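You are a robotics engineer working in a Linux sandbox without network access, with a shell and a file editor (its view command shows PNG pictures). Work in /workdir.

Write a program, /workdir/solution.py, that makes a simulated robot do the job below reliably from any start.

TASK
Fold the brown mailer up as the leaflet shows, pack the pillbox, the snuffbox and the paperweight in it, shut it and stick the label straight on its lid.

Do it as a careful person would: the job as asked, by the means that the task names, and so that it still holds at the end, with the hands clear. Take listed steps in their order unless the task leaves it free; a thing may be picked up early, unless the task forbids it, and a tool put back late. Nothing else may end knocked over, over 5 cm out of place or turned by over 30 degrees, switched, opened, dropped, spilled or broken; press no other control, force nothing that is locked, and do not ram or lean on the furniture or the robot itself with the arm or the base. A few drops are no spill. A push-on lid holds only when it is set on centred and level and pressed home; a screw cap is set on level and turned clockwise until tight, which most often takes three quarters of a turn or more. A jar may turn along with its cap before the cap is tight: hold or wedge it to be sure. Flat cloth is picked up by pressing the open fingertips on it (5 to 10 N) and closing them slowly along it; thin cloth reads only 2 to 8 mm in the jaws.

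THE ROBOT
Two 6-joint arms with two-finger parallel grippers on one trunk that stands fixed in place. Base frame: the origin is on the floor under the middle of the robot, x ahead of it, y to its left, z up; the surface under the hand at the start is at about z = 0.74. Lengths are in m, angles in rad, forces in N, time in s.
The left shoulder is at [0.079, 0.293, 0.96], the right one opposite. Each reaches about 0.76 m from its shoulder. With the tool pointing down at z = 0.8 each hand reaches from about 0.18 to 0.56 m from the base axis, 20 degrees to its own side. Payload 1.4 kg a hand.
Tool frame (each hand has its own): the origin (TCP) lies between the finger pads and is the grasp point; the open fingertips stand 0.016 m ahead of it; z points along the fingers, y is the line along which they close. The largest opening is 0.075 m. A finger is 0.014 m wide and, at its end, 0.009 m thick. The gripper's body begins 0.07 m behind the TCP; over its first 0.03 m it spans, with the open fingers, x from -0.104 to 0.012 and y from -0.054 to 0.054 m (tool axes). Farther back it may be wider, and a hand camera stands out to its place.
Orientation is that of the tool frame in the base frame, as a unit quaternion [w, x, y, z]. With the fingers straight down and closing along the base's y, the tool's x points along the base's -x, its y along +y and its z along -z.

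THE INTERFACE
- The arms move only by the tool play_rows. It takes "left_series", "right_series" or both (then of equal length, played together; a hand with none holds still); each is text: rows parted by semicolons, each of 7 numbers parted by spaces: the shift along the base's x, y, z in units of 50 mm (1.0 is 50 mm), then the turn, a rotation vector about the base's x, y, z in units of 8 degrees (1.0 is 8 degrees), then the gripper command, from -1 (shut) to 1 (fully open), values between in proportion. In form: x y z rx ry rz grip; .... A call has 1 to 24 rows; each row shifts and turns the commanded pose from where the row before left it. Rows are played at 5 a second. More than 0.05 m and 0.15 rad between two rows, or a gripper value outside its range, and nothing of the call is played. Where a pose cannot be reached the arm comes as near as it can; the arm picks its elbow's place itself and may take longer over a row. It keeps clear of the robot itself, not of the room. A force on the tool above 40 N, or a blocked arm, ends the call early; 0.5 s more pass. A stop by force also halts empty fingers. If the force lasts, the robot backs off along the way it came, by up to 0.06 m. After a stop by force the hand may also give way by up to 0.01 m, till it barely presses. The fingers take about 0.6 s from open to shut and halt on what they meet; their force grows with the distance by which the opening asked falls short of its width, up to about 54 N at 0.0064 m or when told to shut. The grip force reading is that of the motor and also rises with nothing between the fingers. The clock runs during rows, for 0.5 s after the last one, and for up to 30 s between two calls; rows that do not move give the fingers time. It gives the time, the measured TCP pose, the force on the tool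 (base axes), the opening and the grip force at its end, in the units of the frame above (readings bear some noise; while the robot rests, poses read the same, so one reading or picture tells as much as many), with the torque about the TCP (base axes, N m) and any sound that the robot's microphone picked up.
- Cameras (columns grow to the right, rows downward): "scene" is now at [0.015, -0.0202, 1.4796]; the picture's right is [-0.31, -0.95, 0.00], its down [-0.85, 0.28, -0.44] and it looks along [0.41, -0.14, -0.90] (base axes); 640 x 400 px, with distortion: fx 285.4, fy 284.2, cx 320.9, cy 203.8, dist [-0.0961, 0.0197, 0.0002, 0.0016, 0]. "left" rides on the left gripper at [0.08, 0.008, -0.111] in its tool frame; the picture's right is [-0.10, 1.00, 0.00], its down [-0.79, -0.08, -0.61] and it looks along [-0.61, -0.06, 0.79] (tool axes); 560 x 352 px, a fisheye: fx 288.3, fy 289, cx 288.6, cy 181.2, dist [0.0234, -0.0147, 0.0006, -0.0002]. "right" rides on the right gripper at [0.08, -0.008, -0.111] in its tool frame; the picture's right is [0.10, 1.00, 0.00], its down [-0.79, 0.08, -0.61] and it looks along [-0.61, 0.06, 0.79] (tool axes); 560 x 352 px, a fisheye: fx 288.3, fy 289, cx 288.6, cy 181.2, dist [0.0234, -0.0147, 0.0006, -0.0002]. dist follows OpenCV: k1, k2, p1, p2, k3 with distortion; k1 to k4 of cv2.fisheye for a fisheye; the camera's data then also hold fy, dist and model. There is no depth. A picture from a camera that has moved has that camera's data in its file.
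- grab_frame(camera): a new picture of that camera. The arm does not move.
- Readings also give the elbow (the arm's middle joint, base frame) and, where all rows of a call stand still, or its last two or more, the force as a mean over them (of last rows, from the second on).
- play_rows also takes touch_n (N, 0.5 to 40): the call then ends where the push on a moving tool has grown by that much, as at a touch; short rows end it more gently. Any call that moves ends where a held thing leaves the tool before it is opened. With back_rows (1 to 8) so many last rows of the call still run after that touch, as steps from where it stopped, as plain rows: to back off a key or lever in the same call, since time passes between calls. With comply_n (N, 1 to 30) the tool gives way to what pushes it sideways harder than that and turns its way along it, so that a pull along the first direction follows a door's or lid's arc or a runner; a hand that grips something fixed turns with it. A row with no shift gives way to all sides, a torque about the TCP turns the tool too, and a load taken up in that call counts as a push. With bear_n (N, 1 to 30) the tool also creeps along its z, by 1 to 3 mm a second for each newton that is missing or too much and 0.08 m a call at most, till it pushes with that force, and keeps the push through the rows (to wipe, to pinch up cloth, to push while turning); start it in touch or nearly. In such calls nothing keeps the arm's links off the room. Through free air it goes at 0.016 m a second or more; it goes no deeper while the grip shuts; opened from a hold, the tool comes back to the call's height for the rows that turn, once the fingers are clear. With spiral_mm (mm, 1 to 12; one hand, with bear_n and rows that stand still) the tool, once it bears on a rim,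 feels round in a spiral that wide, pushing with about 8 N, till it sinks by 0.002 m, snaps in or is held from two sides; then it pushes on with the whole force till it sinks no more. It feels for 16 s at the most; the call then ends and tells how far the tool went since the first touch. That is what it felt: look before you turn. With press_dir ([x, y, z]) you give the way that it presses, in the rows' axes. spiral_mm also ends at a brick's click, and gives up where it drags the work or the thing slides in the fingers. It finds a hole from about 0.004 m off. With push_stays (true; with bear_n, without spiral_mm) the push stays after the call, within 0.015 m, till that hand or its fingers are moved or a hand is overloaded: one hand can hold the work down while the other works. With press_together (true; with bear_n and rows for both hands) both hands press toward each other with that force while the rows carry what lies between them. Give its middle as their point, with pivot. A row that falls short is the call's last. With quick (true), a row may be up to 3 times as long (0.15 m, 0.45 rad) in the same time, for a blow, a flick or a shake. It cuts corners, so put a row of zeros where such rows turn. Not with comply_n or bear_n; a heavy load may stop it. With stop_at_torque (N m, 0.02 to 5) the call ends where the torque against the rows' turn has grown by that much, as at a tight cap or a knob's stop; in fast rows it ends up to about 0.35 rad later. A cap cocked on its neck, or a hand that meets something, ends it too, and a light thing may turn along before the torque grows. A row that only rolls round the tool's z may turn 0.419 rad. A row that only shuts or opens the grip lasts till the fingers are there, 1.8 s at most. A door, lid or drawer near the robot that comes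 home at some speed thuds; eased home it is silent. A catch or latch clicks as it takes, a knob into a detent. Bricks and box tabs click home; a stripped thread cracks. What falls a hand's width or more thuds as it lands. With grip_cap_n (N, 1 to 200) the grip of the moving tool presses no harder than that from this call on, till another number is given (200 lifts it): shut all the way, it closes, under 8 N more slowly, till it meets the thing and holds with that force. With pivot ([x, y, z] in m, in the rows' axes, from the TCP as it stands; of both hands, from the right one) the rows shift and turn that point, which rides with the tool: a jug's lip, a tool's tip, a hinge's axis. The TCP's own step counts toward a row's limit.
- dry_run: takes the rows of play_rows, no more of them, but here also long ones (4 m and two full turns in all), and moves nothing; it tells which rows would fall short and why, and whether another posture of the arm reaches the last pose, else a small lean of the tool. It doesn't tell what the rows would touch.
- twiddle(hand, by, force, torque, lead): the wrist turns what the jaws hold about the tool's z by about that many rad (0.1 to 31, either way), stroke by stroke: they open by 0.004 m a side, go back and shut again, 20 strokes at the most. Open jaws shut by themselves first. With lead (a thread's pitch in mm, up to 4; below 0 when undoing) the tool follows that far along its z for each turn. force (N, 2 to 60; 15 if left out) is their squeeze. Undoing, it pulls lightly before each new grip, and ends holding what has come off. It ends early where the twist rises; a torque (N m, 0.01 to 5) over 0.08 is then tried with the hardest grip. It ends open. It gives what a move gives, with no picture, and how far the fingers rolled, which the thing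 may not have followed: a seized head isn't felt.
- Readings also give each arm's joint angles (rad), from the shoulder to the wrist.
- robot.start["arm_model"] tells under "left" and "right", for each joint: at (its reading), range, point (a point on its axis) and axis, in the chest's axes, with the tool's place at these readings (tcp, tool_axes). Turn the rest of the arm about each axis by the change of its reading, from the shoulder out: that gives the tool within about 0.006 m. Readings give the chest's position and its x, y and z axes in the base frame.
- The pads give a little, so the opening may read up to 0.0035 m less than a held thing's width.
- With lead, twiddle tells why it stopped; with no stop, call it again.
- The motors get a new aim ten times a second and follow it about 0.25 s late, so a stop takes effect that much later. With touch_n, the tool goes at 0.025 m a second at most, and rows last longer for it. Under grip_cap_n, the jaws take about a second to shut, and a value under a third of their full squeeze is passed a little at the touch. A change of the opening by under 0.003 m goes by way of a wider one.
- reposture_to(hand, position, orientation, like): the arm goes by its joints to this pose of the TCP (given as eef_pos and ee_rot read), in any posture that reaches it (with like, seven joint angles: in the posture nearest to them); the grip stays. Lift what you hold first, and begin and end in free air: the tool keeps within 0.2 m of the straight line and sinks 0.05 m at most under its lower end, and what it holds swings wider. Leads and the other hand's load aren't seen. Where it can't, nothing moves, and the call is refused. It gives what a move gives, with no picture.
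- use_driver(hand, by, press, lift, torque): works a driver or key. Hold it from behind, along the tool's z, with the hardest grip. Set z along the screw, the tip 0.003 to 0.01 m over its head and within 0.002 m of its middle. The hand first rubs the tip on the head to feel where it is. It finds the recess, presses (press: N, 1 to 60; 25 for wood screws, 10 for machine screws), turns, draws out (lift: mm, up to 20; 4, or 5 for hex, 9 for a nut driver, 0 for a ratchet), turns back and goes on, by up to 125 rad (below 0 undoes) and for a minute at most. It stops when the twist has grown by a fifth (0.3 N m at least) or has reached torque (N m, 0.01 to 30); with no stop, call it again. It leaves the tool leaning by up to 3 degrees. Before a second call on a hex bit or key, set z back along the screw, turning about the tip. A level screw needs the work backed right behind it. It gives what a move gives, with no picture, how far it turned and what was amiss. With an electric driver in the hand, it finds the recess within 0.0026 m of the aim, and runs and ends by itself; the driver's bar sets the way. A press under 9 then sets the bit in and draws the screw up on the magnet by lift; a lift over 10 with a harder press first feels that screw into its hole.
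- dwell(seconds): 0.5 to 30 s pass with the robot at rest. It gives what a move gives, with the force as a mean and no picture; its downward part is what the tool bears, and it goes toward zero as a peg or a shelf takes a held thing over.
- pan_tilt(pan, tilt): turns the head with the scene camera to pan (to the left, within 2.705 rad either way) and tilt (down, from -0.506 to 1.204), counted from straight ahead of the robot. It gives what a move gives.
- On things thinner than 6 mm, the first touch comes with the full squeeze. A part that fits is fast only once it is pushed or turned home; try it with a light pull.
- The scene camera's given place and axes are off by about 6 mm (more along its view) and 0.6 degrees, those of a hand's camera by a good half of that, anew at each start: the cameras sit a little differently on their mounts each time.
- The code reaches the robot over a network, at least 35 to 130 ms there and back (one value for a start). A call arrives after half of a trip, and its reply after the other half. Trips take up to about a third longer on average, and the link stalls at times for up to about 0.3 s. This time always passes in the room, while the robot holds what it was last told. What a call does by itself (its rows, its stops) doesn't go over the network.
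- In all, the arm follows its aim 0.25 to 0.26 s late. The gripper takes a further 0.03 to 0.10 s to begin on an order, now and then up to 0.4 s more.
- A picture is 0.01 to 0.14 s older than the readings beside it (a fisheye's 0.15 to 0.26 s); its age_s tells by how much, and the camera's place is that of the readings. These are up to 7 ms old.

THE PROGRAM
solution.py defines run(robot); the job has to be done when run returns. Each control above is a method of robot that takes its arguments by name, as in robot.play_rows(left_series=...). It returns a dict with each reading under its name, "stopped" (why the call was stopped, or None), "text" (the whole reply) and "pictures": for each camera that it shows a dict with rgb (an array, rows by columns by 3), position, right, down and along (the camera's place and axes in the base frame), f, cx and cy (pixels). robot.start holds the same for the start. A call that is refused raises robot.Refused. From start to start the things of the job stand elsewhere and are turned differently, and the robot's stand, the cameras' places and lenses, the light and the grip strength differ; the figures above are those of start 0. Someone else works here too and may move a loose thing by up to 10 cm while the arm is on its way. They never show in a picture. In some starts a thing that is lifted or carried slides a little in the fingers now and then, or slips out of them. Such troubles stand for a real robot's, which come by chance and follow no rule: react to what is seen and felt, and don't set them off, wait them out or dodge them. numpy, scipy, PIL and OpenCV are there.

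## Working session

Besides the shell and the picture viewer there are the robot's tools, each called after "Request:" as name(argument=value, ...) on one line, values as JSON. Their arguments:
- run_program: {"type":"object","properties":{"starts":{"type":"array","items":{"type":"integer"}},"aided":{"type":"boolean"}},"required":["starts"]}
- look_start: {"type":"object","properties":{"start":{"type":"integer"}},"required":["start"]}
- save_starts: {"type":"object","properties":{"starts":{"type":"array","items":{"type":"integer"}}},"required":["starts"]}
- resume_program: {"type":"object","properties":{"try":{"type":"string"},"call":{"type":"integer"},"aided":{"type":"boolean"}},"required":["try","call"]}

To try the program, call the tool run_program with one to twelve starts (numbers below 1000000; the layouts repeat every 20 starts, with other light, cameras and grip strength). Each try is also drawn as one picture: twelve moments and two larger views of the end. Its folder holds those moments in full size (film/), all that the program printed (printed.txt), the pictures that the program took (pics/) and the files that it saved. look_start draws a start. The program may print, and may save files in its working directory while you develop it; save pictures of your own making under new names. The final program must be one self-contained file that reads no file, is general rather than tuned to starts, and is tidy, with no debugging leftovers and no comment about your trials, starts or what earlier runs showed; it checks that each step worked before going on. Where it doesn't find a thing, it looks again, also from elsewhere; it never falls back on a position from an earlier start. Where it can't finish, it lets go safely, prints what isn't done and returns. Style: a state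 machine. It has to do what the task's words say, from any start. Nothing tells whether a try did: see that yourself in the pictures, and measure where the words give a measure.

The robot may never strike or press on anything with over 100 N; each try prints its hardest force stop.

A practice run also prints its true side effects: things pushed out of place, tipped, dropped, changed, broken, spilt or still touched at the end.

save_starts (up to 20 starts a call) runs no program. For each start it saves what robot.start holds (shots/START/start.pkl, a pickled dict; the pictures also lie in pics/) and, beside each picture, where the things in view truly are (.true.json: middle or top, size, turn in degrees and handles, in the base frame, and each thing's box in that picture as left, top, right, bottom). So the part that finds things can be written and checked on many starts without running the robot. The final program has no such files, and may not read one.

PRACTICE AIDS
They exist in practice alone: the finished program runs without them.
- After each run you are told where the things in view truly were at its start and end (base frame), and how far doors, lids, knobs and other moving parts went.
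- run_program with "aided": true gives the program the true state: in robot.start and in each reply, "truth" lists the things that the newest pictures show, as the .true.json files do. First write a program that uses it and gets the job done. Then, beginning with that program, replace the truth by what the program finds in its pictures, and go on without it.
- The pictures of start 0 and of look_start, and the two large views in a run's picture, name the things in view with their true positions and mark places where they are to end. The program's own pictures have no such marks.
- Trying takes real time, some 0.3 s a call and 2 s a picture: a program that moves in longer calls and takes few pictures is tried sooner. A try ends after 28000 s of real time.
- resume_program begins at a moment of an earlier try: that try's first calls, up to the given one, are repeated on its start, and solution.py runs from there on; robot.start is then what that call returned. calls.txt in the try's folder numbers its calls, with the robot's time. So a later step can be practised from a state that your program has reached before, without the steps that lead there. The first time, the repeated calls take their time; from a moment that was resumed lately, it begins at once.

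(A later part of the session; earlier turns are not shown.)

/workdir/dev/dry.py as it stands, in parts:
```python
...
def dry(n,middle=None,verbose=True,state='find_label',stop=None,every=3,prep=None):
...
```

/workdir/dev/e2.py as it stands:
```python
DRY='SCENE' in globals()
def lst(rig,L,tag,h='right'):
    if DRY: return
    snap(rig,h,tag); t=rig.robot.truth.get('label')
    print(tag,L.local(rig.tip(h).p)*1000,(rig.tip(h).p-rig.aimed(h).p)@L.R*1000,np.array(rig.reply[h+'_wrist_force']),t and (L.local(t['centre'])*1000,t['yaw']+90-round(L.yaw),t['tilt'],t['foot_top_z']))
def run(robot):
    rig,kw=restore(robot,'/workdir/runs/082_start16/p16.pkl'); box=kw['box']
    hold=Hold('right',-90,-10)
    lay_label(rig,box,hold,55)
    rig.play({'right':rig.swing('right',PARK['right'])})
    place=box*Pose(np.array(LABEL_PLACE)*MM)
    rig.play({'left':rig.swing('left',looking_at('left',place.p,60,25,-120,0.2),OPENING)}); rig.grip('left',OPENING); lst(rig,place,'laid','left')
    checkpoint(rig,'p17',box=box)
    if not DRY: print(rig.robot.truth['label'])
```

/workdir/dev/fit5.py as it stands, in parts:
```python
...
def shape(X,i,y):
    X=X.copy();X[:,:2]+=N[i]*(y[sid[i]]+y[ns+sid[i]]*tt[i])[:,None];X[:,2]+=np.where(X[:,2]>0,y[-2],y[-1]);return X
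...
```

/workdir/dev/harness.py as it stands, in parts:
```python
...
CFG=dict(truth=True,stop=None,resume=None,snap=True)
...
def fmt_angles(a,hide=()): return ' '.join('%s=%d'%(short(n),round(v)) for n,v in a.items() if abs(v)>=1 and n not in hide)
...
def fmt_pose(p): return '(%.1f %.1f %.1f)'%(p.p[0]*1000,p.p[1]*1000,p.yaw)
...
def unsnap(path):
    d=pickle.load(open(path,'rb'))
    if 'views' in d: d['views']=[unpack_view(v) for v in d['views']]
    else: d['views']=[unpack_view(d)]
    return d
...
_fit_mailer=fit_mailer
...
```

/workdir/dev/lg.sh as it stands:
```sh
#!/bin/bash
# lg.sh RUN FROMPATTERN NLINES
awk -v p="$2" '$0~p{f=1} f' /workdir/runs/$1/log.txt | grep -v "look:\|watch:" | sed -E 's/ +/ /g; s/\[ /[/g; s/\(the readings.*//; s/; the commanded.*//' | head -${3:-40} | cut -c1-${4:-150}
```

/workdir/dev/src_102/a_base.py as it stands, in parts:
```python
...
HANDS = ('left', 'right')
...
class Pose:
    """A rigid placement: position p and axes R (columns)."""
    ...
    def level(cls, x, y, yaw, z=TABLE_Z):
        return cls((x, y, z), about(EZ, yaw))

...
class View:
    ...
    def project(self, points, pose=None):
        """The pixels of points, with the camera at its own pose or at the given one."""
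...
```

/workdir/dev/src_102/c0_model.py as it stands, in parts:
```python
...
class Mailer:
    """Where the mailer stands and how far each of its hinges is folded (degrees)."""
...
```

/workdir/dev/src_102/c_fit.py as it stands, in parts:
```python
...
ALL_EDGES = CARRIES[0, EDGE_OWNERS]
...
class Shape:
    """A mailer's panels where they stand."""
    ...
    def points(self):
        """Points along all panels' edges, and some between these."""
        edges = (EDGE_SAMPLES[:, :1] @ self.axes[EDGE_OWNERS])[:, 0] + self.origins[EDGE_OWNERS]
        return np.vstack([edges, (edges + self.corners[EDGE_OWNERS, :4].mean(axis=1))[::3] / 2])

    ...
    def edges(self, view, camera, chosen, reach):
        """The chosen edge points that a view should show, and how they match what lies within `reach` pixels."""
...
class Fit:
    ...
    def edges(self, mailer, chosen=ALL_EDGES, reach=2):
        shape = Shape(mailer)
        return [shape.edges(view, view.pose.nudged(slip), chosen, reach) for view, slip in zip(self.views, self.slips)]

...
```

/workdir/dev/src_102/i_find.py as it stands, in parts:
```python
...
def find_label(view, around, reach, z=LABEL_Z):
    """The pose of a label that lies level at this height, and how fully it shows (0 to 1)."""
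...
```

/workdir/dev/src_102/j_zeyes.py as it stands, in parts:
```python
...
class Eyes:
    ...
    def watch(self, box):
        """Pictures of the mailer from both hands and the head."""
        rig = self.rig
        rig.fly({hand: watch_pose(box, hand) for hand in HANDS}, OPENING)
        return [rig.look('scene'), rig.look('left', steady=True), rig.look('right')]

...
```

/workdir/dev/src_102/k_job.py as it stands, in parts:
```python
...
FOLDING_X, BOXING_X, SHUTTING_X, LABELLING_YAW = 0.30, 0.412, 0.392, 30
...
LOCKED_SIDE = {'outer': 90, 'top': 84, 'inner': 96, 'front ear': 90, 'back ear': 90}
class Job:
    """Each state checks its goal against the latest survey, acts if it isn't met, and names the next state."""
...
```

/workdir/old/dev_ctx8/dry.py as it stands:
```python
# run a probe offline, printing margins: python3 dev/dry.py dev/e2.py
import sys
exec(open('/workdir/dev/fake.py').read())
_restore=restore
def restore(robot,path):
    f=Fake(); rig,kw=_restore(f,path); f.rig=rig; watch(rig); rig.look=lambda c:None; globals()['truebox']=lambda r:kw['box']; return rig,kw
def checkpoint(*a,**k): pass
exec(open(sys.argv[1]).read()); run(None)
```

```bash
cd /workdir; for r in runs/10[12]_*; do n=$(grep -m1 "wedge_tuck:14" $r/log.txt | awk '{print $1}'); m=$(grep -m1 "wedge_tuck:13" $r/log.txt | awk '{print $1}'); [ -n "$n" ] && echo $r $(awk -v m=$m '$1>=m-1 && $1<=m+4{if(p)printf "%.1f ",$2-p; p=$2}' $r/calls.txt) "|" $(grep -m1 "wedge_tuck:13" $r/log.txt | sed -E 's/ +/ /g; s/\[ /[/g' | cut -d'|' -f1|cut -d' ' -f4-) "|" $(grep -m2 "lower_lid:17" $r/log.txt | sed -E 's/ +/ /g; s/\[ /[/g;s/[LR][FB]?[eotiw]=-?[0-9]+ //g; s/F=[0-9]+ //' | cut -d' ' -f4- | cut -d'(' -f1| tr '\n' ' '); done
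```

```text
runs/101_start1007 3.4 3.1 1.9 1.7 2.3 | r[61 5 193] d[2 0 1] g61 | r[-10 7 109] d[16 -2 12] g35 | B=91 lid=36 tuck=120 | r[-31 11 80] d[14 -6 17] g35 | B=91 lid=60 tuck=118 |
runs/101_start1019 3.2 2.9 1.8 1.6 2.3 | r[63 5 193] d[2 0 2] g62 | r[-9 9 107] d[15 -4 13] g35 | B=91 lid=34 tuck=127 | r[-29 12 82] d[12 -7 15] g35 | B=91 lid=57 tuck=125 |
runs/101_start182 3.3 3.4 1.8 1.6 2.2 | r[70 5 194] d[1 0 1] g61 | r[-3 9 106] d[9 -4 13] g35 | B=85 lid=32 tuck=132 | r[-23 9 84] d[7 -4 12] g35 | B=85 lid=54 tuck=132 |
runs/101_start185 3.2 3.1 1.8 1.6 2.2 | r[70 6 194] d[-1 -1 1] g62 | r[-6 8 106] d[11 -3 14] g35 | B=91 lid=32 tuck=131 | r[-24 11 80] d[8 -6 16] g35 | B=91 lid=56 tuck=131 |
runs/101_start186 3.2 2.9 2.0 1.6 2.3 | r[57 4 192] d[3 1 2] g62 | r[-6 5 112] d[12 0 10] g35 | B=83 lid=33 tuck=122 | r[-28 10 84] d[12 -5 15] g35 | B=83 lid=58 tuck=120 |
runs/101_start189 3.2 2.9 1.7 1.4 2.2 | r[69 3 198] d[-1 2 -2] g62 | r[1 8 109] d[6 -3 11] g35 | B=91 lid=26 tuck=134 | r[-20 10 88] d[5 -5 9] g35 | B=91 lid=48 tuck=134 |
runs/101_start190 3.1 2.6 2.1 2.2 2.3 | r[-10 2 170] d[1 3 -2] g63 | r[-27 12 75] d[11 -7 20] g34 | B=91 lid=65 | r[-27 16 71] d[13 -11 22] g34 | B=91 lid=71 tuck=-44 |
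runs/101_start194 3.0 3.2 2.4 2.2 2.2 | r[72 4 198] d[-2 1 -3] g61 | r[-5 11 110] d[11 -6 14] g33 | B=85 lid=30 tuck=132 | r[-27 14 83] d[9 -9 17] g34 | B=85 lid=54 tuck=129 |
runs/101_start196 3.3 2.9 2.2 2.0 2.2 | r[66 5 194] d[1 0 1] g61 | r[-2 10 107] d[8 -5 13] g38 | B=91 lid=29 tuck=132 | r[-23 13 83] d[7 -8 14] g33 | B=91 lid=54 tuck=135 |
runs/101_start197 3.3 2.6 1.6 1.7 2.2 | r[66 3 194] d[-1 2 1] g61 | r[-2 7 106] d[9 -2 13] g35 | B=91 lid=32 tuck=132 | r[-21 9 82] d[6 -4 13] g35 | B=91 lid=55 tuck=131 |
runs/101_start198 3.3 2.9 1.7 1.7 2.2 | r[68 5 194] d[2 0 1] g61 | r[-3 10 105] d[9 -5 13] g35 | B=91 lid=30 tuck=135 | r[-21 10 82] d[5 -5 13] g35 | B=91 lid=53 tuck=135 |
runs/102_start129 3.8 2.9 2.5 1.0 1.8 | r[75 1 199] d[-1 4 -4] g61 | r[2 9 108] d[5 -4 9] g35 | B=91 lid=27 tuck=135 | l[-65 51 2] d[5 -3 1] g0 r[-15 8 89] d[1 -3 5] g35 | B=91 lid=47 tuck=134 |
runs/102_start141 3.3 3.0 1.9 1.7 2.3 | r[70 5 195] d[0 0 -1] g61 | r[-4 9 106] d[10 -4 14] g35 | B=85 lid=32 tuck=131 | r[-23 11 81] d[6 -6 15] g35 | B=85 lid=56 tuck=131 |
runs/102_start149 3.3 2.8 1.9 1.6 2.3 | r[63 6 194] d[-1 -1 1] g62 | r[11 8 117] d[-3 -3 3] g35 | B=91 lid=18 tuck=133 | r[-13 9 94] d[-1 -4 2] g36 | B=91 lid=43 tuck=132 |
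runs/102_start169 3.3 2.8 2.4 1.4 1.9 | r[71 3 204] d[-2 2 -8] g62 | r[10 11 109] d[-3 -6 8] g35 | B=91 lid=19 tuck=138 | r[-7 11 93] d[-7 -6 1] g35 | B=91 lid=37 tuck=137 |
runs/102_start172 3.4 2.9 2.4 2.2 2.4 | r[73 5 197] d[-1 0 -1] g61 | r[4 17 103] d[2 -12 17] g26 | B=91 lid=22 tuck=151 | r[-12 16 91] d[-4 -11 5] g33 | B=91 lid=37 tuck=142 |
runs/102_start189 3.3 2.9 0.9 0.8 0.9 | r[66 4 203] d[2 1 -8] g61 | r[10 13 110] d[-3 -8 7] g35 | B=91 lid=12 tuck=137 | r[-9 12 91] d[-5 -7 3] g35 | B=91 lid=36 tuck=137 |
runs/102_start190 3.2 2.7 1.4 2.2 2.9 | r[45 5 192] d[2 0 0] g63 | r[-11 16 96] d[18 -11 21] g34 | B=83 lid=64 tuck=50 | r[-6 12 52] d[11 -5 15] g34 | B=91 lid=85 tuck=61 |
runs/102_start196 3.3 2.6 2.4 2.1 2.8 | r[66 4 197] d[1 1 -2] g62 | r[-3 10 107] d[10 -5 14] g34 | B=91 lid=32 tuck=132 | r[-23 12 85] d[7 -7 13] g32 | B=91 lid=54 tuck=133 |
runs/102_start197 3.3 2.9 2.2 1.6 2.0 | r[73 3 197] d[0 2 -2] g61 | r[-3 11 106] d[10 -6 15] g35 | B=91 lid=29 tuck=135 | r[-22 11 85] d[6 -6 12] g35 | B=91 lid=51 tuck=135 |
runs/102_start206 3.3 2.6 2.3 2.5 2.3 | r[64 4 197] d[2 1 -2] g61 | r[-4 9 109] d[11 -4 12] g33 | B=91 lid=30 tuck=132 | r[-27 12 82] d[11 -7 16] g35 | B=91 lid=56 tuck=129 |
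runs/102_start214 3.3 2.7 1.8 1.7 2.2 | r[63 5 191] d[-2 0 -2] g61 | r[12 14 114] d[-5 -9 2] g35 | B=91 lid=13 tuck=45 | r[-6 12 96] d[-8 -7 -2] g35 | B=91 lid=36 tuck=48 |
```

```bash
cd /workdir; cat > /tmp/d5.py <<'EOF'
import sys
src=open('/workdir/dev/dry.py').read().split("if __name__")[0]
exec(src)
Y=float(sys.argv[2])
Job.shutting_site=lambda s: Pose.level(SHUTTING_X,Y,0)
def prep(job,W):
    job.find_label()
    A={'front':89,'back':86,'lid':0,'tuck':0}|{f'{h} {n}':a for h in HANDS for n,a in LOCKED_SIDE.items()}
    W['m']=job.mailer=Mailer(Pose.level(0.41,job.middle,0),A); job.rig.card=Shape(job.mailer).points(); W['spots']={}; job.eyes.watch(job.mailer.pose); job.to_do=['shut the mailer','stick the label']
    print('feeder',job.rig.feeder.p,job.rig.feeder.yaw)
dry(int(sys.argv[1]),state='place_box',stop='take_label',prep=prep,every=1)
EOF
for n in 1 9; do python3 /tmp/d5.py $n -0.01 2>&1 | cut -c1-200; done
```

```text
feeder [ 0.5 -0.3  0.8] -25.000000000000004
fold_wings/fold_wing:13                l.lim 2(j4)
    detour fold_tuck fly right 14 16
    detour shut_lid hold_down left 11 13
shut_lid/hold_down:7                   l.card 0(tip/front)
layout 1 middle 0.139 None ['stick the label']
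feeder [ 0.4 -0.3  0.8] -33.0
fold_wings/block_box:5                 r.feeder 6()
fold_wings/fold_wing:13                l.lim 2(j4)
fold_wings/unblock_box:1               r.feeder 10()
    detour fold_tuck fly right 14 16
    detour shut_lid hold_down left 11 13
shut_lid/hold_down:7                   l.card 0(tip/front)
layout 9 middle 0.132 None ['stick the label']
```

```bash
cd /workdir; for n in 12 14; do python3 /tmp/d5.py $n -0.01 2>&1 | cut -c1-200; done; sed -n 104,135p src/g_sides.py
```

```text
feeder [ 0.3 -0.3  0.8] -35.0
fold_wings/block_box:5                 r.feeder 0()
fold_wings/fold_wing:13                l.lim 2(j4)
fold_wings/unblock_box:1               r.feeder 4()
    detour fold_tuck fly right 14 16
    detour shut_lid hold_down left 11 13
shut_lid/hold_down:7                   l.card 0(tip/front)
layout 12 middle 0.122 None ['stick the label']
feeder [ 0.4 -0.3  0.8] -25.000000000000004
fold_wings/block_box:5                 r.feeder -8()
fold_wings/fold_wing:13                l.lim 2(j4)
fold_wings/unblock_box:1               r.feeder -4()
    detour fold_tuck fly right 14 16
    detour shut_lid hold_down left 11 13
shut_lid/hold_down:7                   l.card 0(tip/front)
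layout 14 middle 0.120 None ['stick the label']

def roll_leg(side, outer, bend, back, lean, clear, inward, down):
    """The inner fingertip on the inner panel's back, the other one `clear` of the upright wall, or shut."""
    axes = side.box.R @ about(EX, -side.sign * lean) @ attitude(0, back, 180)
    point = strip_point(outer, bend, ROLL_REACH, 4.8)
    gap = 0 if clear is None else max(0, (OUTER_V + CARD / 2 + clear - point[1]) / cosd(lean) - 3.3)
    shift = axes[:, 1] * side.sign * (gap / 2 + 3.3) + 3 * axes[:, 2]
    pose = Pose(side.pose(point, (0, 0, 0)).p + shift * MM, axes)
    return Leg(pose, gap * MM, side.wrench((0.4 * down, -inward, -down)))


def roll_side(rig, side, edge, again):
    """Roll a raised side strip over the ears and squeeze its tab along the floor into the slot."""
    legs = [roll_leg(side, *key) for key in ROLL[4 * again:]]
    first = legs[0].pose.shifted(side.vector((0, 25, -6) if again else (0, max(12, edge[1] - 160), 0)) * MM)
    rig.approach(side.hand, first * Pose((0, 0, -0.07)), 0.07 * again, [first])
    stroke(rig, side.hand, legs[:-2])
    rig.robot.dwell(seconds=4)
    stroke(rig, side.hand, legs[-2:])


def lock_side(rig, side):
    """Squeeze a rolled wall, and rock the hand so that the inner finger drives the tab down, till it clicks."""
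    def leg(lean, down=0.0, twist=0.0, gap=0, z=26):
        plain = side.leg((SIDE_U, EAR_V + 0.5, z), (0, -35, lean), (0.2 * down, 0, -down), gap)
        return plain._replace(push=plain.push + np.r_[0, 0, 0, side.box.R @ EX * side.sign * twist])

    rig.move(side.hand, [leg(0)])
    rig.grip(side.hand, 0)
    leave_floor(rig, Side(side.box, OTHER[side.hand]))
    for lean, twist in ((-3, 1.0), (-7, 1.6), (-12, 1.6), (-17, 1.6), (-21, 1.8)):
        if not rig.clicked:
```

```bash
cd /workdir; f() { sed -E 's/[LR][FB]?[eotiw]=-?[0-9]+ //g' | awk '$0!=p{print} {p=$0}'; }; dev/lg.sh 102_start172 "GLANCE" 150 140 | f | grep -v "fly:3\|leave_lid\|FELT\|take_label:\|MOVED" | head -70; for r in runs/10[12]_* runs/09[56]_*; do echo -n "$(basename $r | sed s/start//):$(grep GAPE $r/log.txt | awk '{printf "%s,",$2}') "; done
```

```text
 GLANCE (400.8 39.8 1.1) -> (381.5 38.4 -4.4) true (382.5 33.3 -4.9)
 442 lower_lid:17 r[-46 10 74] d[-6 -7 -4] g35 | F=89 B=91 lid=50 tuck=138 | (363.0 33.2 -9.7)
 443 lower_lid:17 r[-47 9 71] d[-4 -6 -1] g36 | F=89 B=91 lid=52 tuck=137 | (363.0 33.2 -9.7)
 GLANCE (381.5 38.4 -4.4) -> (361.6 38.2 -9.2) true (363.0 33.2 -9.7)
 448 close_lid:17 r[-64 -8 77] d[-25 5 -19] g49 | F=89 B=91 lid=61 tuck=120 | (359.0 47.2 -10.3)
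 SEEN q336 3.6s F=89 B=91 lid=36 tuck=82 (353.2 53.2 -12.4) err(-2 3 0.1) 
== shut_lid from call 431 t=900 real=1352: F=89 B=91 lid=36 tuck=82 Ri
 456 slide_box:14 l[0 114 102] d[0 1 1] g0 r[-1 113 102] d[1 2 1] g0 | F=89 B=91 lid=36 tuck=82 | (354.9 50.0 -12.5)
 458 slide_box:15 l[15 109 91] d[1 -1 2] g0 r[67 128 91] d[1 -1 2] g0 | F=89 B=91 lid=36 tuck=82 | (397.6 30.7 -0.3)
 SEEN q322 0.7s F=89 B=91 lid=36 tuck=81 (395.1 34.9 -0.2) err(-3 4 0.1) 
== shut_lid from call 455 t=919 real=1382: F=89 B=91 lid=36 tuck=82 Ri
 464 hold_down:7 l[62 32 3] d[-3 -2 1] g0 | F=89 B=91 lid=36 tuck=82 | (397.6 30.6 -0.3)
 465 wedge_tuck:13 r[-17 6 137] d[1 -1 1] g56 | F=89 B=91 lid=36 tuck=82 | (397.6 30.7 -0.3)
 466 wedge_tuck:14 r[3 10 113] d[-13 -5 1] g35 | F=89 B=91 lid=32 tuck=131 | (398.4 30.6 0.3)
 467 lower_lid:17 r[-26 13 77] d[12 -8 17] g35 | F=89 B=91 lid=62 tuck=125 | (396.0 28.9 -0.5)
 468 close_lid:13 l[72 84 62] d[0 -1 0] g0 | F=89 B=91 lid=63 tuck=125 | (395.0 29.1 -0.6)
 GLANCE (395.1 34.9 -0.2) -> (393.7 33.5 -0.5) true (395.0 29.1 -0.6)
 473 lower_lid:17 r[-27 11 65] d[-1 -5 3] g34 | F=89 B=91 lid=70 tuck=130 | (395.0 29.3 -0.6)
 GLANCE (393.7 33.5 -0.5) -> (393.1 32.9 -0.5) true (395.0 29.3 -0.6)
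 478 close_lid:17 r[-45 14 59] d[-6 -7 0] g48 | F=88 B=91 lid=91 tuck=88 | (393.7 28.8 -0.9)
 SEEN q354 3.2s F=87 B=91 lid=83 tuck=87 (394.0 32.9 -0.1) err(-1 4 0.2) 
 GAPE 3
== shut_lid from call 463 t=960 real=1470: F=88 B=91 lid=85 tuck=94 Ri
 486 press_lid:4 r[-52 9 59] d[2 -4 -1] g49 | F=88 B=91 lid=91 tuck=88 | (394.6 28.6 -0.3)
 487 press_lid:5 r[-44 4 45] d[8 1 4] g27 | F=89 B=91 lid=91 tuck=88 | (398.0 29.3 -0.6)
 489 press_lid:7 r[-46 8 46] d[-2 -3 2] g48 | F=89 B=91 lid=91 tuck=88 | (398.2 29.4 -0.8)
 SEEN q349 3.3s F=89 B=91 lid=83 tuck=87 (396.9 32.7 -0.7) err(-1 3 0.1) lid 83/91
 GAPE -1
== shut_lid from call 485 t=993 real=1526: F=89 B=91 lid=91 tuck=88 Ri
 496 slide_box:14 l[-3 116 103] d[3 -1 0] g0 r[-1 114 105] d[1 1 -2] g0 | F=89 B=91 lid=91 tuck=88 | (398.2 29.5 -0.8)
 498 slide_box:15 l[-43 73 92] d[1 -3 1] g0 r[80 136 90] d[0 0 3] g0 | F=89 B=91 lid=91 tuck=88 | (420.4 -7.9 29.2)
 SEEN q349 0.8s F=88 B=91 lid=90 tuck=85 (419.5 -4.1 29.1) err(-1 4 -0.1) 
 GAPE 0
== turn_box from call 495 t=1013 real=1562: F=89 B=91 lid=91 tuck=88 R
 505 look_at_label:3 r[-263 130 120] d[-3 0 0] g74 | F=89 B=91 lid=91 tuck=88 | (420.4 -7.9 29.2)
 LABEL label (250.0 -246.0 -34.7) err [-1. 4.] 0
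== take_label from call 503 t=1040 real=1601: F=89 B=91 lid=91 tuck=88 Rt=84
 SLIP (-0.0 0.4 0.8) Hold(roll=90, slant=30, pitch=55)
 519 lay_label:7 r[-23 26 70] d[-1 0 -4] g0 | F=89 B=91 lid=91 tuck=88 | (420.4 -8.0 29.1)
 520 hold_down:7 l[30 -25 61] d[0 -1 -3] g0 | F=89 B=91 lid=91 tuck=88 | (420.4 -7.9 29.0)
 521 lay_label:10 l[15 -24 60] d[-4 -2 -2] g0 | F=89 B=91 lid=91 tuck=88 | (420.4 -7.8 29.0)
 522 lay_label:11 r[-22 27 74] d[-1 -1 -5] g7 | F=89 B=91 lid=91 tuck=88 | (420.4 -7.8 29.0)
 523 lay_label:12 r[-22 27 74] d[-1 -1 -5] g7 | F=89 B=91 lid=91 tuck=88 | (420.4 -7.8 29.0)
 524 lay_label:13 r[-43 25 74] d[-4 1 -5] g7 | F=83 B=91 lid=91 tuck=88 | (420.4 -7.8 29.0)
 525 lay_label:14 r[-59 27 106] d[-1 -1 2] g7 | F=83 B=91 lid=91 tuck=88 | (420.4 -7.8 29.0)
 526 lay_label:15 l[12 -25 97] d[-1 -1 1] g0 | F=83 B=91 lid=57 tuck=83 | (420.3 -7.9 29.0)
 527 stick_label:6 r[-347 258 231] d[-2 1 -1] g7 | F=83 B=91 lid=57 tuck=82 | (420.3 -7.9 29.0)
 532 press_label:7 l[-28 -23 124] d[-1 -3 3] g28 | F=90 B=91 lid=59 tuck=64 | (404.6 -23.3 19.8)
 SEEN q184 0.6s F=88 B=91 lid=90 tuck=86 (403.3 -18.6 19.9) err(-1 5 -0.1) lid 90/59 tuck 85/63
 GAPE 0
== stick_label from call 516 t=1091 real=1718: F=90 B=91 lid=59 tuck=64 Rt=8
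 ONLID None
 [call 539] None ['left hand out of reach, approached as far as the arm can: row 8 (row 8: the arm would meet the other arm; short by 0.004 
 540 press_label:7 STOP l[-19 -27 69] d[-1 0 0] g3 | F=91 B=91 lid=82 tuck=63 | (402.6 -24.0 18.7)
 SEEN q175 0.4s F=88 B=91 lid=90 tuck=86 (401.7 -20.0 18.7) err(-1 4 0.1) lid 90/57 tuck 85/63
 GAPE -1
== check_parcel from call 537 t=1105 real=1746: F=91 B=91 lid=57 tuck=64 Rt=
 ONLID None
FAILURE could not see the label lie straight on the lid
spent {'play_rows': (382, 1177), 'pan_tilt': (3, 4), 'grab_frame': (135, 277), 'dwell': (19, 171), 'reposture_to': (3, 6), 'dry_run': (3, 4)
repeats {'clear the table': 3, 'slide the mailer into place': 2, 'roll in the right wall': 4, 'rolls': 2, 'roll in the left wall': 3, 'shut 
101_1007:0,0,0,0, 101_1019:-1,-1,-1,-1, 101_181: 101_182:0,-1,-1,-1, 101_185:-1,-1,-2,0, 101_186:0,0,-1,-1, 101_189:1,0,0,-1, 101_190:0, 101_194:-1,-1,0,-1, 101_196:0,0,-1,-1, 101_197:-1,0,-1,0, 101_198:0,0,-1,0, 102_129:0,0,0,0, 102_141:0,0,-1,0, 102_149:0,0,0,0, 102_169:-1,0,0,-1, 102_172:3,-1,0,0,-1, 102_181: 102_189:13,0,0,1, 102_190: 102_196:0,-1,0,-1, 102_197:0,-1,0,0,0, 102_206:0,0,0,0, 102_214: 095_140:0,-1,0, 095_141:0,0,-1, 095_142:0,0,0, 095_143:0,-1,0, 095_145:-1,-1,-1, 095_148:0,0,-1, 095_149:0,0,7,9,9,8, 095_151:0,-2,-1, 095_152:0,-1,0, 095_153:0,0,0, 095_158:13,13,11,-1,4,-1, 095_159:0,0,0, 096_160:-1,-1,-2,-1, 096_162:-1,0,-1,-1, 096_164:-1,-1,0,-1, 096_166:-1,0,0,0, 096_167:-1,-1,0,0, 096_169:0,0,0,0, 096_170:0,0,-1,0, 096_172:0,0,0,1, 096_174:-1,-1,-1,-1, 096_176:0,0,0,0, 096_177:0,0,-1,0, 096_178:-1,-1,-1,-1, 
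```

```bash
cd /workdir; sed -n 1,225p src/c_fit.py
```

```text
# ------------------------------------------------- the mailer in pictures

NAMES = list(PANELS)
CORNERS = np.array([panel.outline[np.minimum(np.arange(8), len(panel.outline) - 1)] for panel in PANELS.values()])
HINGES = np.array([(panel.hinge, panel.axis) for panel in PANELS.values()])
FOLD_RANGE = {'front': (-4, 130), 'back': (-4, 160), 'lid': (-25, 96), 'tuck': (-54, 130), 'ear': (-50, 110),
              'wing': (-50, 98), 'outer': (0, 96), 'inner': (-100, 130)}
AJAR = [(lid, tuck) for lid in range(28, 61, 8) for tuck in (0, 60)]
WELL_SEEN = 120
CAMERA_DOUBT = np.repeat([0.001, 0.003], 3)


def carried_by(name):
    """This panel and all that hang on it."""
    return [name] + [other for child, panel in PANELS.items() if panel.parent == name for other in carried_by(child)]


def edge_samples():
    """Points along all edges in the flat blank: each one's panel, and its place, tangent, outward way and normal."""
    owners, samples = [], []
    for k, panel in enumerate(PANELS.values()):
        for a, b in zip(panel.outline, np.roll(panel.outline, -1, axis=0)):
            count, outward = round(np.linalg.norm(b - a) / 0.007), unit(np.cross(b - a, EZ))
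            outward *= np.sign(outward @ (a - panel.outline.mean(axis=0)))
            owners += [k] * count
            samples += [(a + (b - a) * (n + 0.5) / count, unit(b - a), outward, EZ) for n in range(count)]
    return np.array(owners), np.array(samples)


CARRIES = np.array([[other in carried_by(name) for other in NAMES] for name in NAMES])
EDGE_OWNERS, EDGE_SAMPLES = edge_samples()
ALL_EDGES = CARRIES[0, EDGE_OWNERS]
MOVED_EDGES = {
    name: carried[EDGE_OWNERS] & (np.linalg.norm(np.cross(EDGE_SAMPLES[:, 0] - panel.hinge, panel.axis), axis=1) > MM)
    for carried, (name, panel) in zip(CARRIES, PANELS.items())}

Edges = namedtuple('Edges', 'owners points across scale miss fit support')


class Shape:
    """A mailer's panels where they stand."""

    def __init__(self, mailer):
        poses = mailer.panel_poses().values()
        self.axes, self.origins = np.array([pose.R.T for pose in poses]), np.array([pose.p for pose in poses])
        self.corners = CORNERS @ self.axes + self.origins[:, None]

    def points(self):
        """Points along all panels' edges, and some between these."""
        edges = (EDGE_SAMPLES[:, :1] @ self.axes[EDGE_OWNERS])[:, 0] + self.origins[EDGE_OWNERS]
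        return np.vstack([edges, (edges + self.corners[EDGE_OWNERS, :4].mean(axis=1))[::3] / 2])

    def depths(self, eye, rays):
        """How far each ray from the eye goes before it meets a panel."""
        spokes, normals = self.corners - eye, self.axes[:, 2]
        sides = (rays @ np.cross(spokes, np.roll(spokes, -1, axis=1)).reshape(-1, 3).T).reshape(len(rays), -1, 8)
        depths = dot(spokes[:, 0], normals) / (rays @ normals.T + 1e-12)
        return np.where((sides.min(axis=2) * sides.max(axis=2) >= -1e-14) & (depths > 0), depths, np.inf).min(axis=1)

    def edges(self, view, camera, chosen, reach):
        """The chosen edge points that a view should show, and how they match what lies within `reach` pixels."""
        owners = EDGE_OWNERS[chosen]
        points, tangents, outward, normals = (EDGE_SAMPLES[chosen] @ self.axes[owners]).transpose(1, 0, 2)
        points = points + self.origins[owners]
        distance = np.linalg.norm(points - camera.p, axis=1)
        across = np.cross(tangents, points - camera.p)
        length = np.linalg.norm(across, axis=1) / distance
        across = unit(across * np.sign(dot(across, outward) + 1e-12)[:, None])
        points += CARD / 2 * MM * normals * np.sign(dot(normals, across))[:, None]
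        beyond = self.depths(camera.p, unit(points + 1.5 * MM * across - camera.p)) - distance
        seen = (beyond > 5 * MM) & (dot(across, outward) > 0.1)
        pixels, shifted = view.project(np.stack([points[seen], points[seen] + MM * across[seen]]), camera)
        scale = np.linalg.norm(shifted - pixels, axis=1)
        outline, length = np.isinf(beyond[seen]), length[seen]
        miss, fit, support = match_edges(view, pixels, (shifted - pixels) / scale[:, None], outline, reach)
        return Edges(owners[seen], points[seen], across[seen], scale / MM, miss, fit * length, support * length)


def match_edges(view, pixels, normals, outline, reach):
    """For each edge point: the best match's offset, how clear it is, and how far the picture speaks for an edge."""
    if not len(pixels):
        return np.zeros((3, 0))
    offsets = np.arange(-reach - 2, reach + 2.1, 0.5)
    spots = (pixels[:, None] + offsets[:, None] * normals[:, None]).astype(np.float32)
    profiles = cv2.remap(view.layers, spots, None, cv2.INTER_LINEAR, borderValue=(0, 0, 0, 1))
    tint, shade, kind, hidden = profiles.transpose(2, 0, 1)
    step = np.hypot((tint[:, 2:-6] - tint[:, 6:-2]) / 0.06, (shade[:, 2:-6] - shade[:, 6:-2]) / 0.2)
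    inside, outside, clear = kind[:, :-8], kind[:, 8:], 1 - np.maximum(hidden[:, :-8], hidden[:, 8:])
    likely = np.where(outline[:, None], 1 - 0.6 * outside.clip(0), 1 + outside.clip(None, 0))
    fit = step / (step + 0.6) * inside.clip(0) * likely * clear * (1 - 0.4 * (offsets[4:-4] / reach) ** 2)
    best, middle = fit.argmax(axis=1), len(offsets) // 2
    against = 0.3 - 0.5 * kind[:, 0].clip(None, 0) + 0.2 * outline * kind[:, -1].clip(0)
    in_sight = 1 - hidden[:, middle - 4:middle + 5].max(axis=1)
    return offsets[4:-4][best], fit.max(axis=1), fit.max(axis=1) - against * in_sight


class Fit:
    """Fits the mailer's place and angles to its edges in several views."""

    def __init__(self, views, mailer, expected=None):
        self.views, self.mailer, self.guess, self.expected = views, mailer, dict(mailer.angles), expected
        self.slips = np.zeros((len(views), 6))

    def edges(self, mailer, chosen=ALL_EDGES, reach=2):
        shape = Shape(mailer)
        return [shape.edges(view, view.pose.nudged(slip), chosen, reach) for view, slip in zip(self.views, self.slips)]

    def support(self, mailer=None, chosen=ALL_EDGES):
        """For each panel, how far the pictures speak for its edges."""
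        in_views = self.edges(mailer or self.mailer, chosen)
        return sum(np.bincount(edges.owners, edges.support, len(NAMES)) for edges in in_views)

    def total(self):
        return self.support().sum()

    def refine(self, reaches, give):
        """Least squares steps; each hinge may leave its guessed angle by about `give` degrees."""
        doubt = np.r_[0.05, 0.05, 0.3, np.radians(give[1:]), np.tile(CAMERA_DOUBT, len(self.views))]
        for reach in reaches:
            mailer, shape, rows, misses = self.mailer, Shape(self.mailer), [], []
            hinges, axes = (HINGES @ shape.axes).transpose(1, 0, 2)
            hinges = hinges + shape.origins
            for k, (view, edges) in enumerate(zip(self.views, self.edges(mailer, reach=reach))):
                moments = np.cross(edges.points, edges.across)
                folds = (moments @ axes.T + edges.across @ np.cross(hinges, axes).T) * CARRIES.T[edges.owners]
                slips = np.zeros((len(moments), len(self.views), 6))
                slips[:, k] = -np.c_[edges.across, moments - np.cross(view.pose.p, edges.across)]
                turns = moments[:, 2] - np.cross(mailer.pose.p, edges.across)[:, 2]
                slopes = np.c_[edges.across[:, :2], turns, folds[:, 1:], slips.reshape(len(slips), self.slips.size)]
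                rows.append(slopes * edges.scale[:, None])
                misses.append((edges.miss, (edges.fit - 0.15).clip(0)))
            J, (miss, weight) = np.vstack(rows), np.hstack(misses)
            strayed = np.radians([mailer[name] - self.guess[name] for name in NAMES[1:]])
            offset, step = np.r_[0, 0, 0, strayed, self.slips.ravel()], np.zeros(len(doubt))
            for width in (reach, reach / 2, reach / 4):
                robust = J.T * (weight / (1 + ((miss - J @ step) / width) ** 2) / (1 + reach / 2))
                step = np.linalg.solve(robust @ J + np.diag(doubt ** -2), robust @ miss - offset / doubt ** 2)
            angles = {name: mailer[name] + turned for name, turned in zip(NAMES[1:], np.degrees(step[3:]))}
            self.mailer = Mailer(mailer.pose.nudged(np.r_[step[:2], 0, 0, 0, step[2]]), angles)
            self.slips += step[-self.slips.size:].reshape(-1, 6)

    def scan(self, name, loose):
        """Try all angles of one hinge. Of the panels that it carries, those on loose hinges can't speak against one."""
        dangling = [child for child in carried_by(name)[1:] if child in loose]
        unsure = np.isin(NAMES, [other for child in dangling for other in carried_by(child)])

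        def score(angle):
            support = self.support(self.mailer.folded({name: angle}), MOVED_EDGES[name])
            return support[~unsure | (support > 0)].sum() - min(0.08 * abs(angle - self.expected[name]), 4)

        stride = 3.0 if 'lid' in carried_by(name) else 6.0
        best = max([self.mailer[name], *np.arange(*FOLD_RANGE[name.split()[-1]], stride)], key=score)
        best = max(best + stride * np.array([0, -0.33, 0.33]), key=score)
        self.mailer, self.guess[name] = self.mailer.folded({name: best}), best

    def settle(self, loose, fixed, give):
        """Scan the loose hinges and those that the pictures speak against, till none of them moves."""
        for _ in range(3):
            old = self.mailer
            loose = (loose | {name for name, support in zip(NAMES, self.support()) if support < -4}) - set(fixed)
            for name in NAMES:
                if name in loose and FOLD_RANGE.get(name.split()[-1]):
                    self.scan(name, loose)
            self.refine((4, 3, 2), give)
            moved = [name for name in NAMES if abs(self.mailer[name] - old[name]) > 8]
            if not moved:
                break
            loose = {other for name in moved for other in carried_by(name) + [PANELS[name].parent]}


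def search_mailer(view, mailer, reach, yaws):
    """The mailer moved to the level pose near its own at which its outline fits the picture best."""
    around, eye = mailer.pose.p, view.pose.p

    def paint(canvas, to_cells, yaw):
        rays = Shape(mailer.placed(Pose.level(*around[:2], yaw))).corners - eye
        for corners in to_cells((eye - around + rays * (TABLE_Z - eye[2]) / rays[..., 2:])[..., :2]):
            cv2.fillConvexPoly(canvas, corners, 1, shift=3)

    return mailer.placed(search_shape(view, view.layers[..., 2], around, reach, mailer.pose.yaw + yaws, 0.36, paint))


def lid_gape(views, box):
    """By how many degrees a nearly shut lid stands open: the hands' views show a dark gap along its near edges."""
    gapes, shifts, along, across = np.meshgrid(np.arange(-3, 24), np.arange(-3, 3.1, 0.5), np.arange(15, 96, 4),
                                               (-1.3, 1.3), indexing='ij')
    u, z = WALL_U - along * cosd(gapes), LID_HEIGHT + CARD / 2 + along * sind(gapes)
    points, contrast = np.stack([u, WING_V + shifts + across, z], axis=-1) * MM, 0
    for view in views:
        shade = view.sample(view.layers[..., 1], view.project(box.apply(points * (1, SIDE[view.name], 1))))
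        contrast += np.tanh(2 * (shade[..., 0] - shade[..., 1])).mean(axis=2).max(axis=1)
    return gapes[contrast.argmax(), 0, 0, 0]


def fit_mailer(views, before, expected, fixed):
    """The mailer as the views show it, and how well they do; the first view is from above.

    `expected` gives likely angles of the hinges that were worked on since it was seen before,
    `fixed` those of the hinges that can't have moved.
    """
    give = np.array([0.3 if name in fixed else 12 if name in expected else 3 for name in NAMES])
    guess = before.folded(expected | fixed)
    starts = [guess]
    for mailer in (guess, before.folded(fixed))[:1 + bool(expected)]:
        for reach, yaws in ((0.13, np.arange(-40, 41, 5)), (0.02, np.arange(-4, 5, 2))):
            mailer = search_mailer(views[0], mailer, reach, yaws)
        starts.append(mailer)
    fits, settled = [Fit(views, start, guess.angles) for start in starts], []
    for fit in fits:
        fit.refine((12, 8, 5, 3), give)
    for fit in sorted(fits, key=Fit.total, reverse=True) + [Fit(views, guess, guess.angles)]:
        fit.settle(set(expected), fixed, give)
        settled.append(fit)
        if fit.total() > WELL_SEEN:
            break
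    best = max(settled, key=Fit.total)
    if 'tuck' in expected and is_shut(best.mailer, NEARLY_SHUT):
        # The rim of an open box looks much like the edges of a shut lid.
        ajar = [Fit(views, best.mailer.folded({'lid': lid, 'tuck': tuck})) for lid, tuck in AJAR]
        for fit in ajar:
            fit.refine((8, 5, 3, 2), give)
        best = max([best, *ajar], key=Fit.total)
    return best.mailer, best.total()
```

```bash
cd /workdir; cat dev/replay.py; ls runs/102_start214/snap* | tr '\n' ' ' | sed 's#runs/102_start214/##g'
```

```text
# python3 dev/replay.py RUN START [clicks...] : perception of a clean run, replayed on its pictures
import glob,pickle,sys,json
from PIL import Image
exec(''.join(open(p).read() for p in sorted(glob.glob('/workdir/src/*.py'))+['/workdir/dev/harness.py']))
CFG['log']='/tmp/log_p.txt'; CFG['snap']=False
class Over(BaseException): pass
class Replay:
    Refused=KeyboardInterrupt
    def __init__(s,run,n,clicks):
        s.start=pickle.load(open('/workdir/shots/%d/start.pkl'%n,'rb')); s.files=sorted(f for f in glob.glob('/workdir/runs/%s/pics/*.png'%run) if '/000_' not in f); s.k=0; s.clicks=clicks; s.n=0
    def dry_run(s,**k): return {'text':'ok'}
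    def grab_frame(s,camera):
        if s.k>=len(s.files) or camera not in s.files[s.k].split('/')[-1]: print('flow differs at',s.files[s.k:s.k+1],camera); raise Over
        f=s.files[s.k]; s.k+=1; d=json.load(open(f[:-3]+'json')); d['rgb']=np.array(Image.open(f).convert('RGB')); s.n=int(f.split('/')[-1].split('_')[0]); return {'pictures':{camera:d}}
    def play_rows(s,**k):
        r=dict(s.rig.reply); r['stopped']=None; nxt=int(s.files[min(s.k,len(s.files)-1)].split('/')[-1].split('_')[0]); r['text']='click' if nxt in s.clicks else ''
        for h in HANDS:
            q=s.rig.row[h].joints; T=s.rig.arms[h].read_pose(q)*TIP.inverse(); x,y,z,w=Rotation.from_matrix(T.R).as_quat()
            r[h+'_eef_pos']=T.p; r[h+'_ee_rot']=[w,x,y,z]; r[h+'_joint angles']=np.insert(q,2,0); r[h+'_finger_gap']=s.rig.row[h].gap
        return r
    def dwell(s,**k): return s.rig.reply
    def pan_tilt(s,**k): return s.rig.reply
def replay(run,n,clicks=(),until=9999):
    global holds,fit_mailer
    holds=lambda *a:True
    f=Replay(run,n,clicks); job=Job(f); rig=f.rig=job.rig
    def fit_mailer(views,before,expected,fixed):
        m,q=_fit_mailer(views,before,expected,fixed); print('   ',f.n,'q%d'%q,fmt_angles({n:v for n,v in m.angles.items() if abs(v)>3 and n not in fixed}),fmt_pose(m.pose)); return m,q
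    state=job.find_blank
    try:
        while state and f.n<until:
            k=f.k; name=state.__name__; state=state()
            if f.k>k and name in('calibrate',):
                for h,a in rig.arms.items():
                    if a.sightings: print(h,len(a.sightings),'res',a.calibrate().round(2),'mount',(a.given_mount.step_to(a.mount)*([1000]*3+[57.3]*3)).round(1),'err',(a.errors[:12]*([1000]*3+[57.3]*9)).round(1))
            elif f.k>k: print(name,end=' ')
    except Over: pass
    return job,f
if __name__=='__main__': replay(sys.argv[1],int(sys.argv[2]),[int(a) for a in sys.argv[3:]])
snap_0079_survey.pkl snap_0087_survey.pkl snap_0102_survey.pkl snap_0114_survey.pkl snap_0122_survey.pkl snap_0140_survey.pkl snap_0153_survey.pkl snap_0170_survey.pkl snap_0187_survey.pkl snap_0201_survey.pkl snap_0213_survey.pkl snap_0225_survey.pkl snap_0250_survey.pkl snap_0262_survey.pkl snap_0274_survey.pkl snap_0296_survey.pkl snap_0314_survey.pkl snap_0334_survey.pkl snap_0352_survey.pkl snap_0374_survey.pkl snap_0386_survey.pkl snap_0400_survey.pkl snap_0414_survey.pkl snap_0427_survey.pkl snap_0437_glance.pkl snap_0450_survey.pkl snap_0459_glance.pkl snap_0464_glance.pkl snap_0472_survey.pkl snap_0480_survey.pkl snap_0497_survey.pkl snap_0506_glance.pkl snap_0511_glance.pkl snap_0519_survey.pkl snap_0527_survey.pkl snap_0544_survey.pkl snap_0553_glance.pkl snap_0558_glance.pkl snap_0566_survey.pkl snap_0574_survey.pkl snap_0591_survey.pkl snap_0606_survey.pkl snap_0615_glance.pkl snap_0620_glance.pkl snap_0628_survey.pkl snap_0636_survey.pkl 
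```

```bash
cd /workdir; cat > /tmp/ov.py <<'EOF'
import glob,sys
exec(''.join(open(p).read() for p in sorted(glob.glob('/workdir/src/*.py'))+['/workdir/dev/harness.py']))
CFG['log']='/tmp/log_p.txt'; CFG['snap']=False
from PIL import Image
def overlay(views,m,path):
    ims=[]
    for v in views:
        im=np.ascontiguousarray(v.rgb.astype(np.uint8)).copy(); im=cv2.resize(im,None,fx=1.5,fy=1.5)
        e=Shape(m).edges(v,v.pose,ALL_EDGES,2)
        for p in v.project(e.points): cv2.circle(im,tuple(int(round(x)) for x in p*1.5+.25),1,(255,0,0),-1)
        ims.append(im)
    h=max(i.shape[0] for i in ims); ims=[np.pad(i,((0,h-i.shape[0]),(0,0),(0,0))) for i in ims]
    ims[0]=ims[0][:,240:720]
    Image.fromarray(np.hstack(ims)).save(path)
if __name__=='__main__':
    d=unsnap(sys.argv[1]); before=Mailer(*d['before']); m,q=_fit_mailer(d['views'],before,d['expected'],d['fixed'])
    print(q,fmt_angles(m.angles,d['fixed']),fmt_pose(m.pose),'before',fmt_angles(before.angles,d['fixed']),d['expected']); overlay(d['views'],m,'/tmp/ov.png')
EOF
python3 /tmp/ov.py runs/102_start214/snap_0427_survey.pkl
```

```text
323.3114865902693 F=88 B=82 lid=7 tuck=57 Lw=84 Rw=86 (396.5 38.4 0.1) before F=88 B=84 lid=3 tuck=-1 Lw=85 Rw=86 {'back': 85, 'lid': np.float64(3.2198763730435225), 'tuck': 46}
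```

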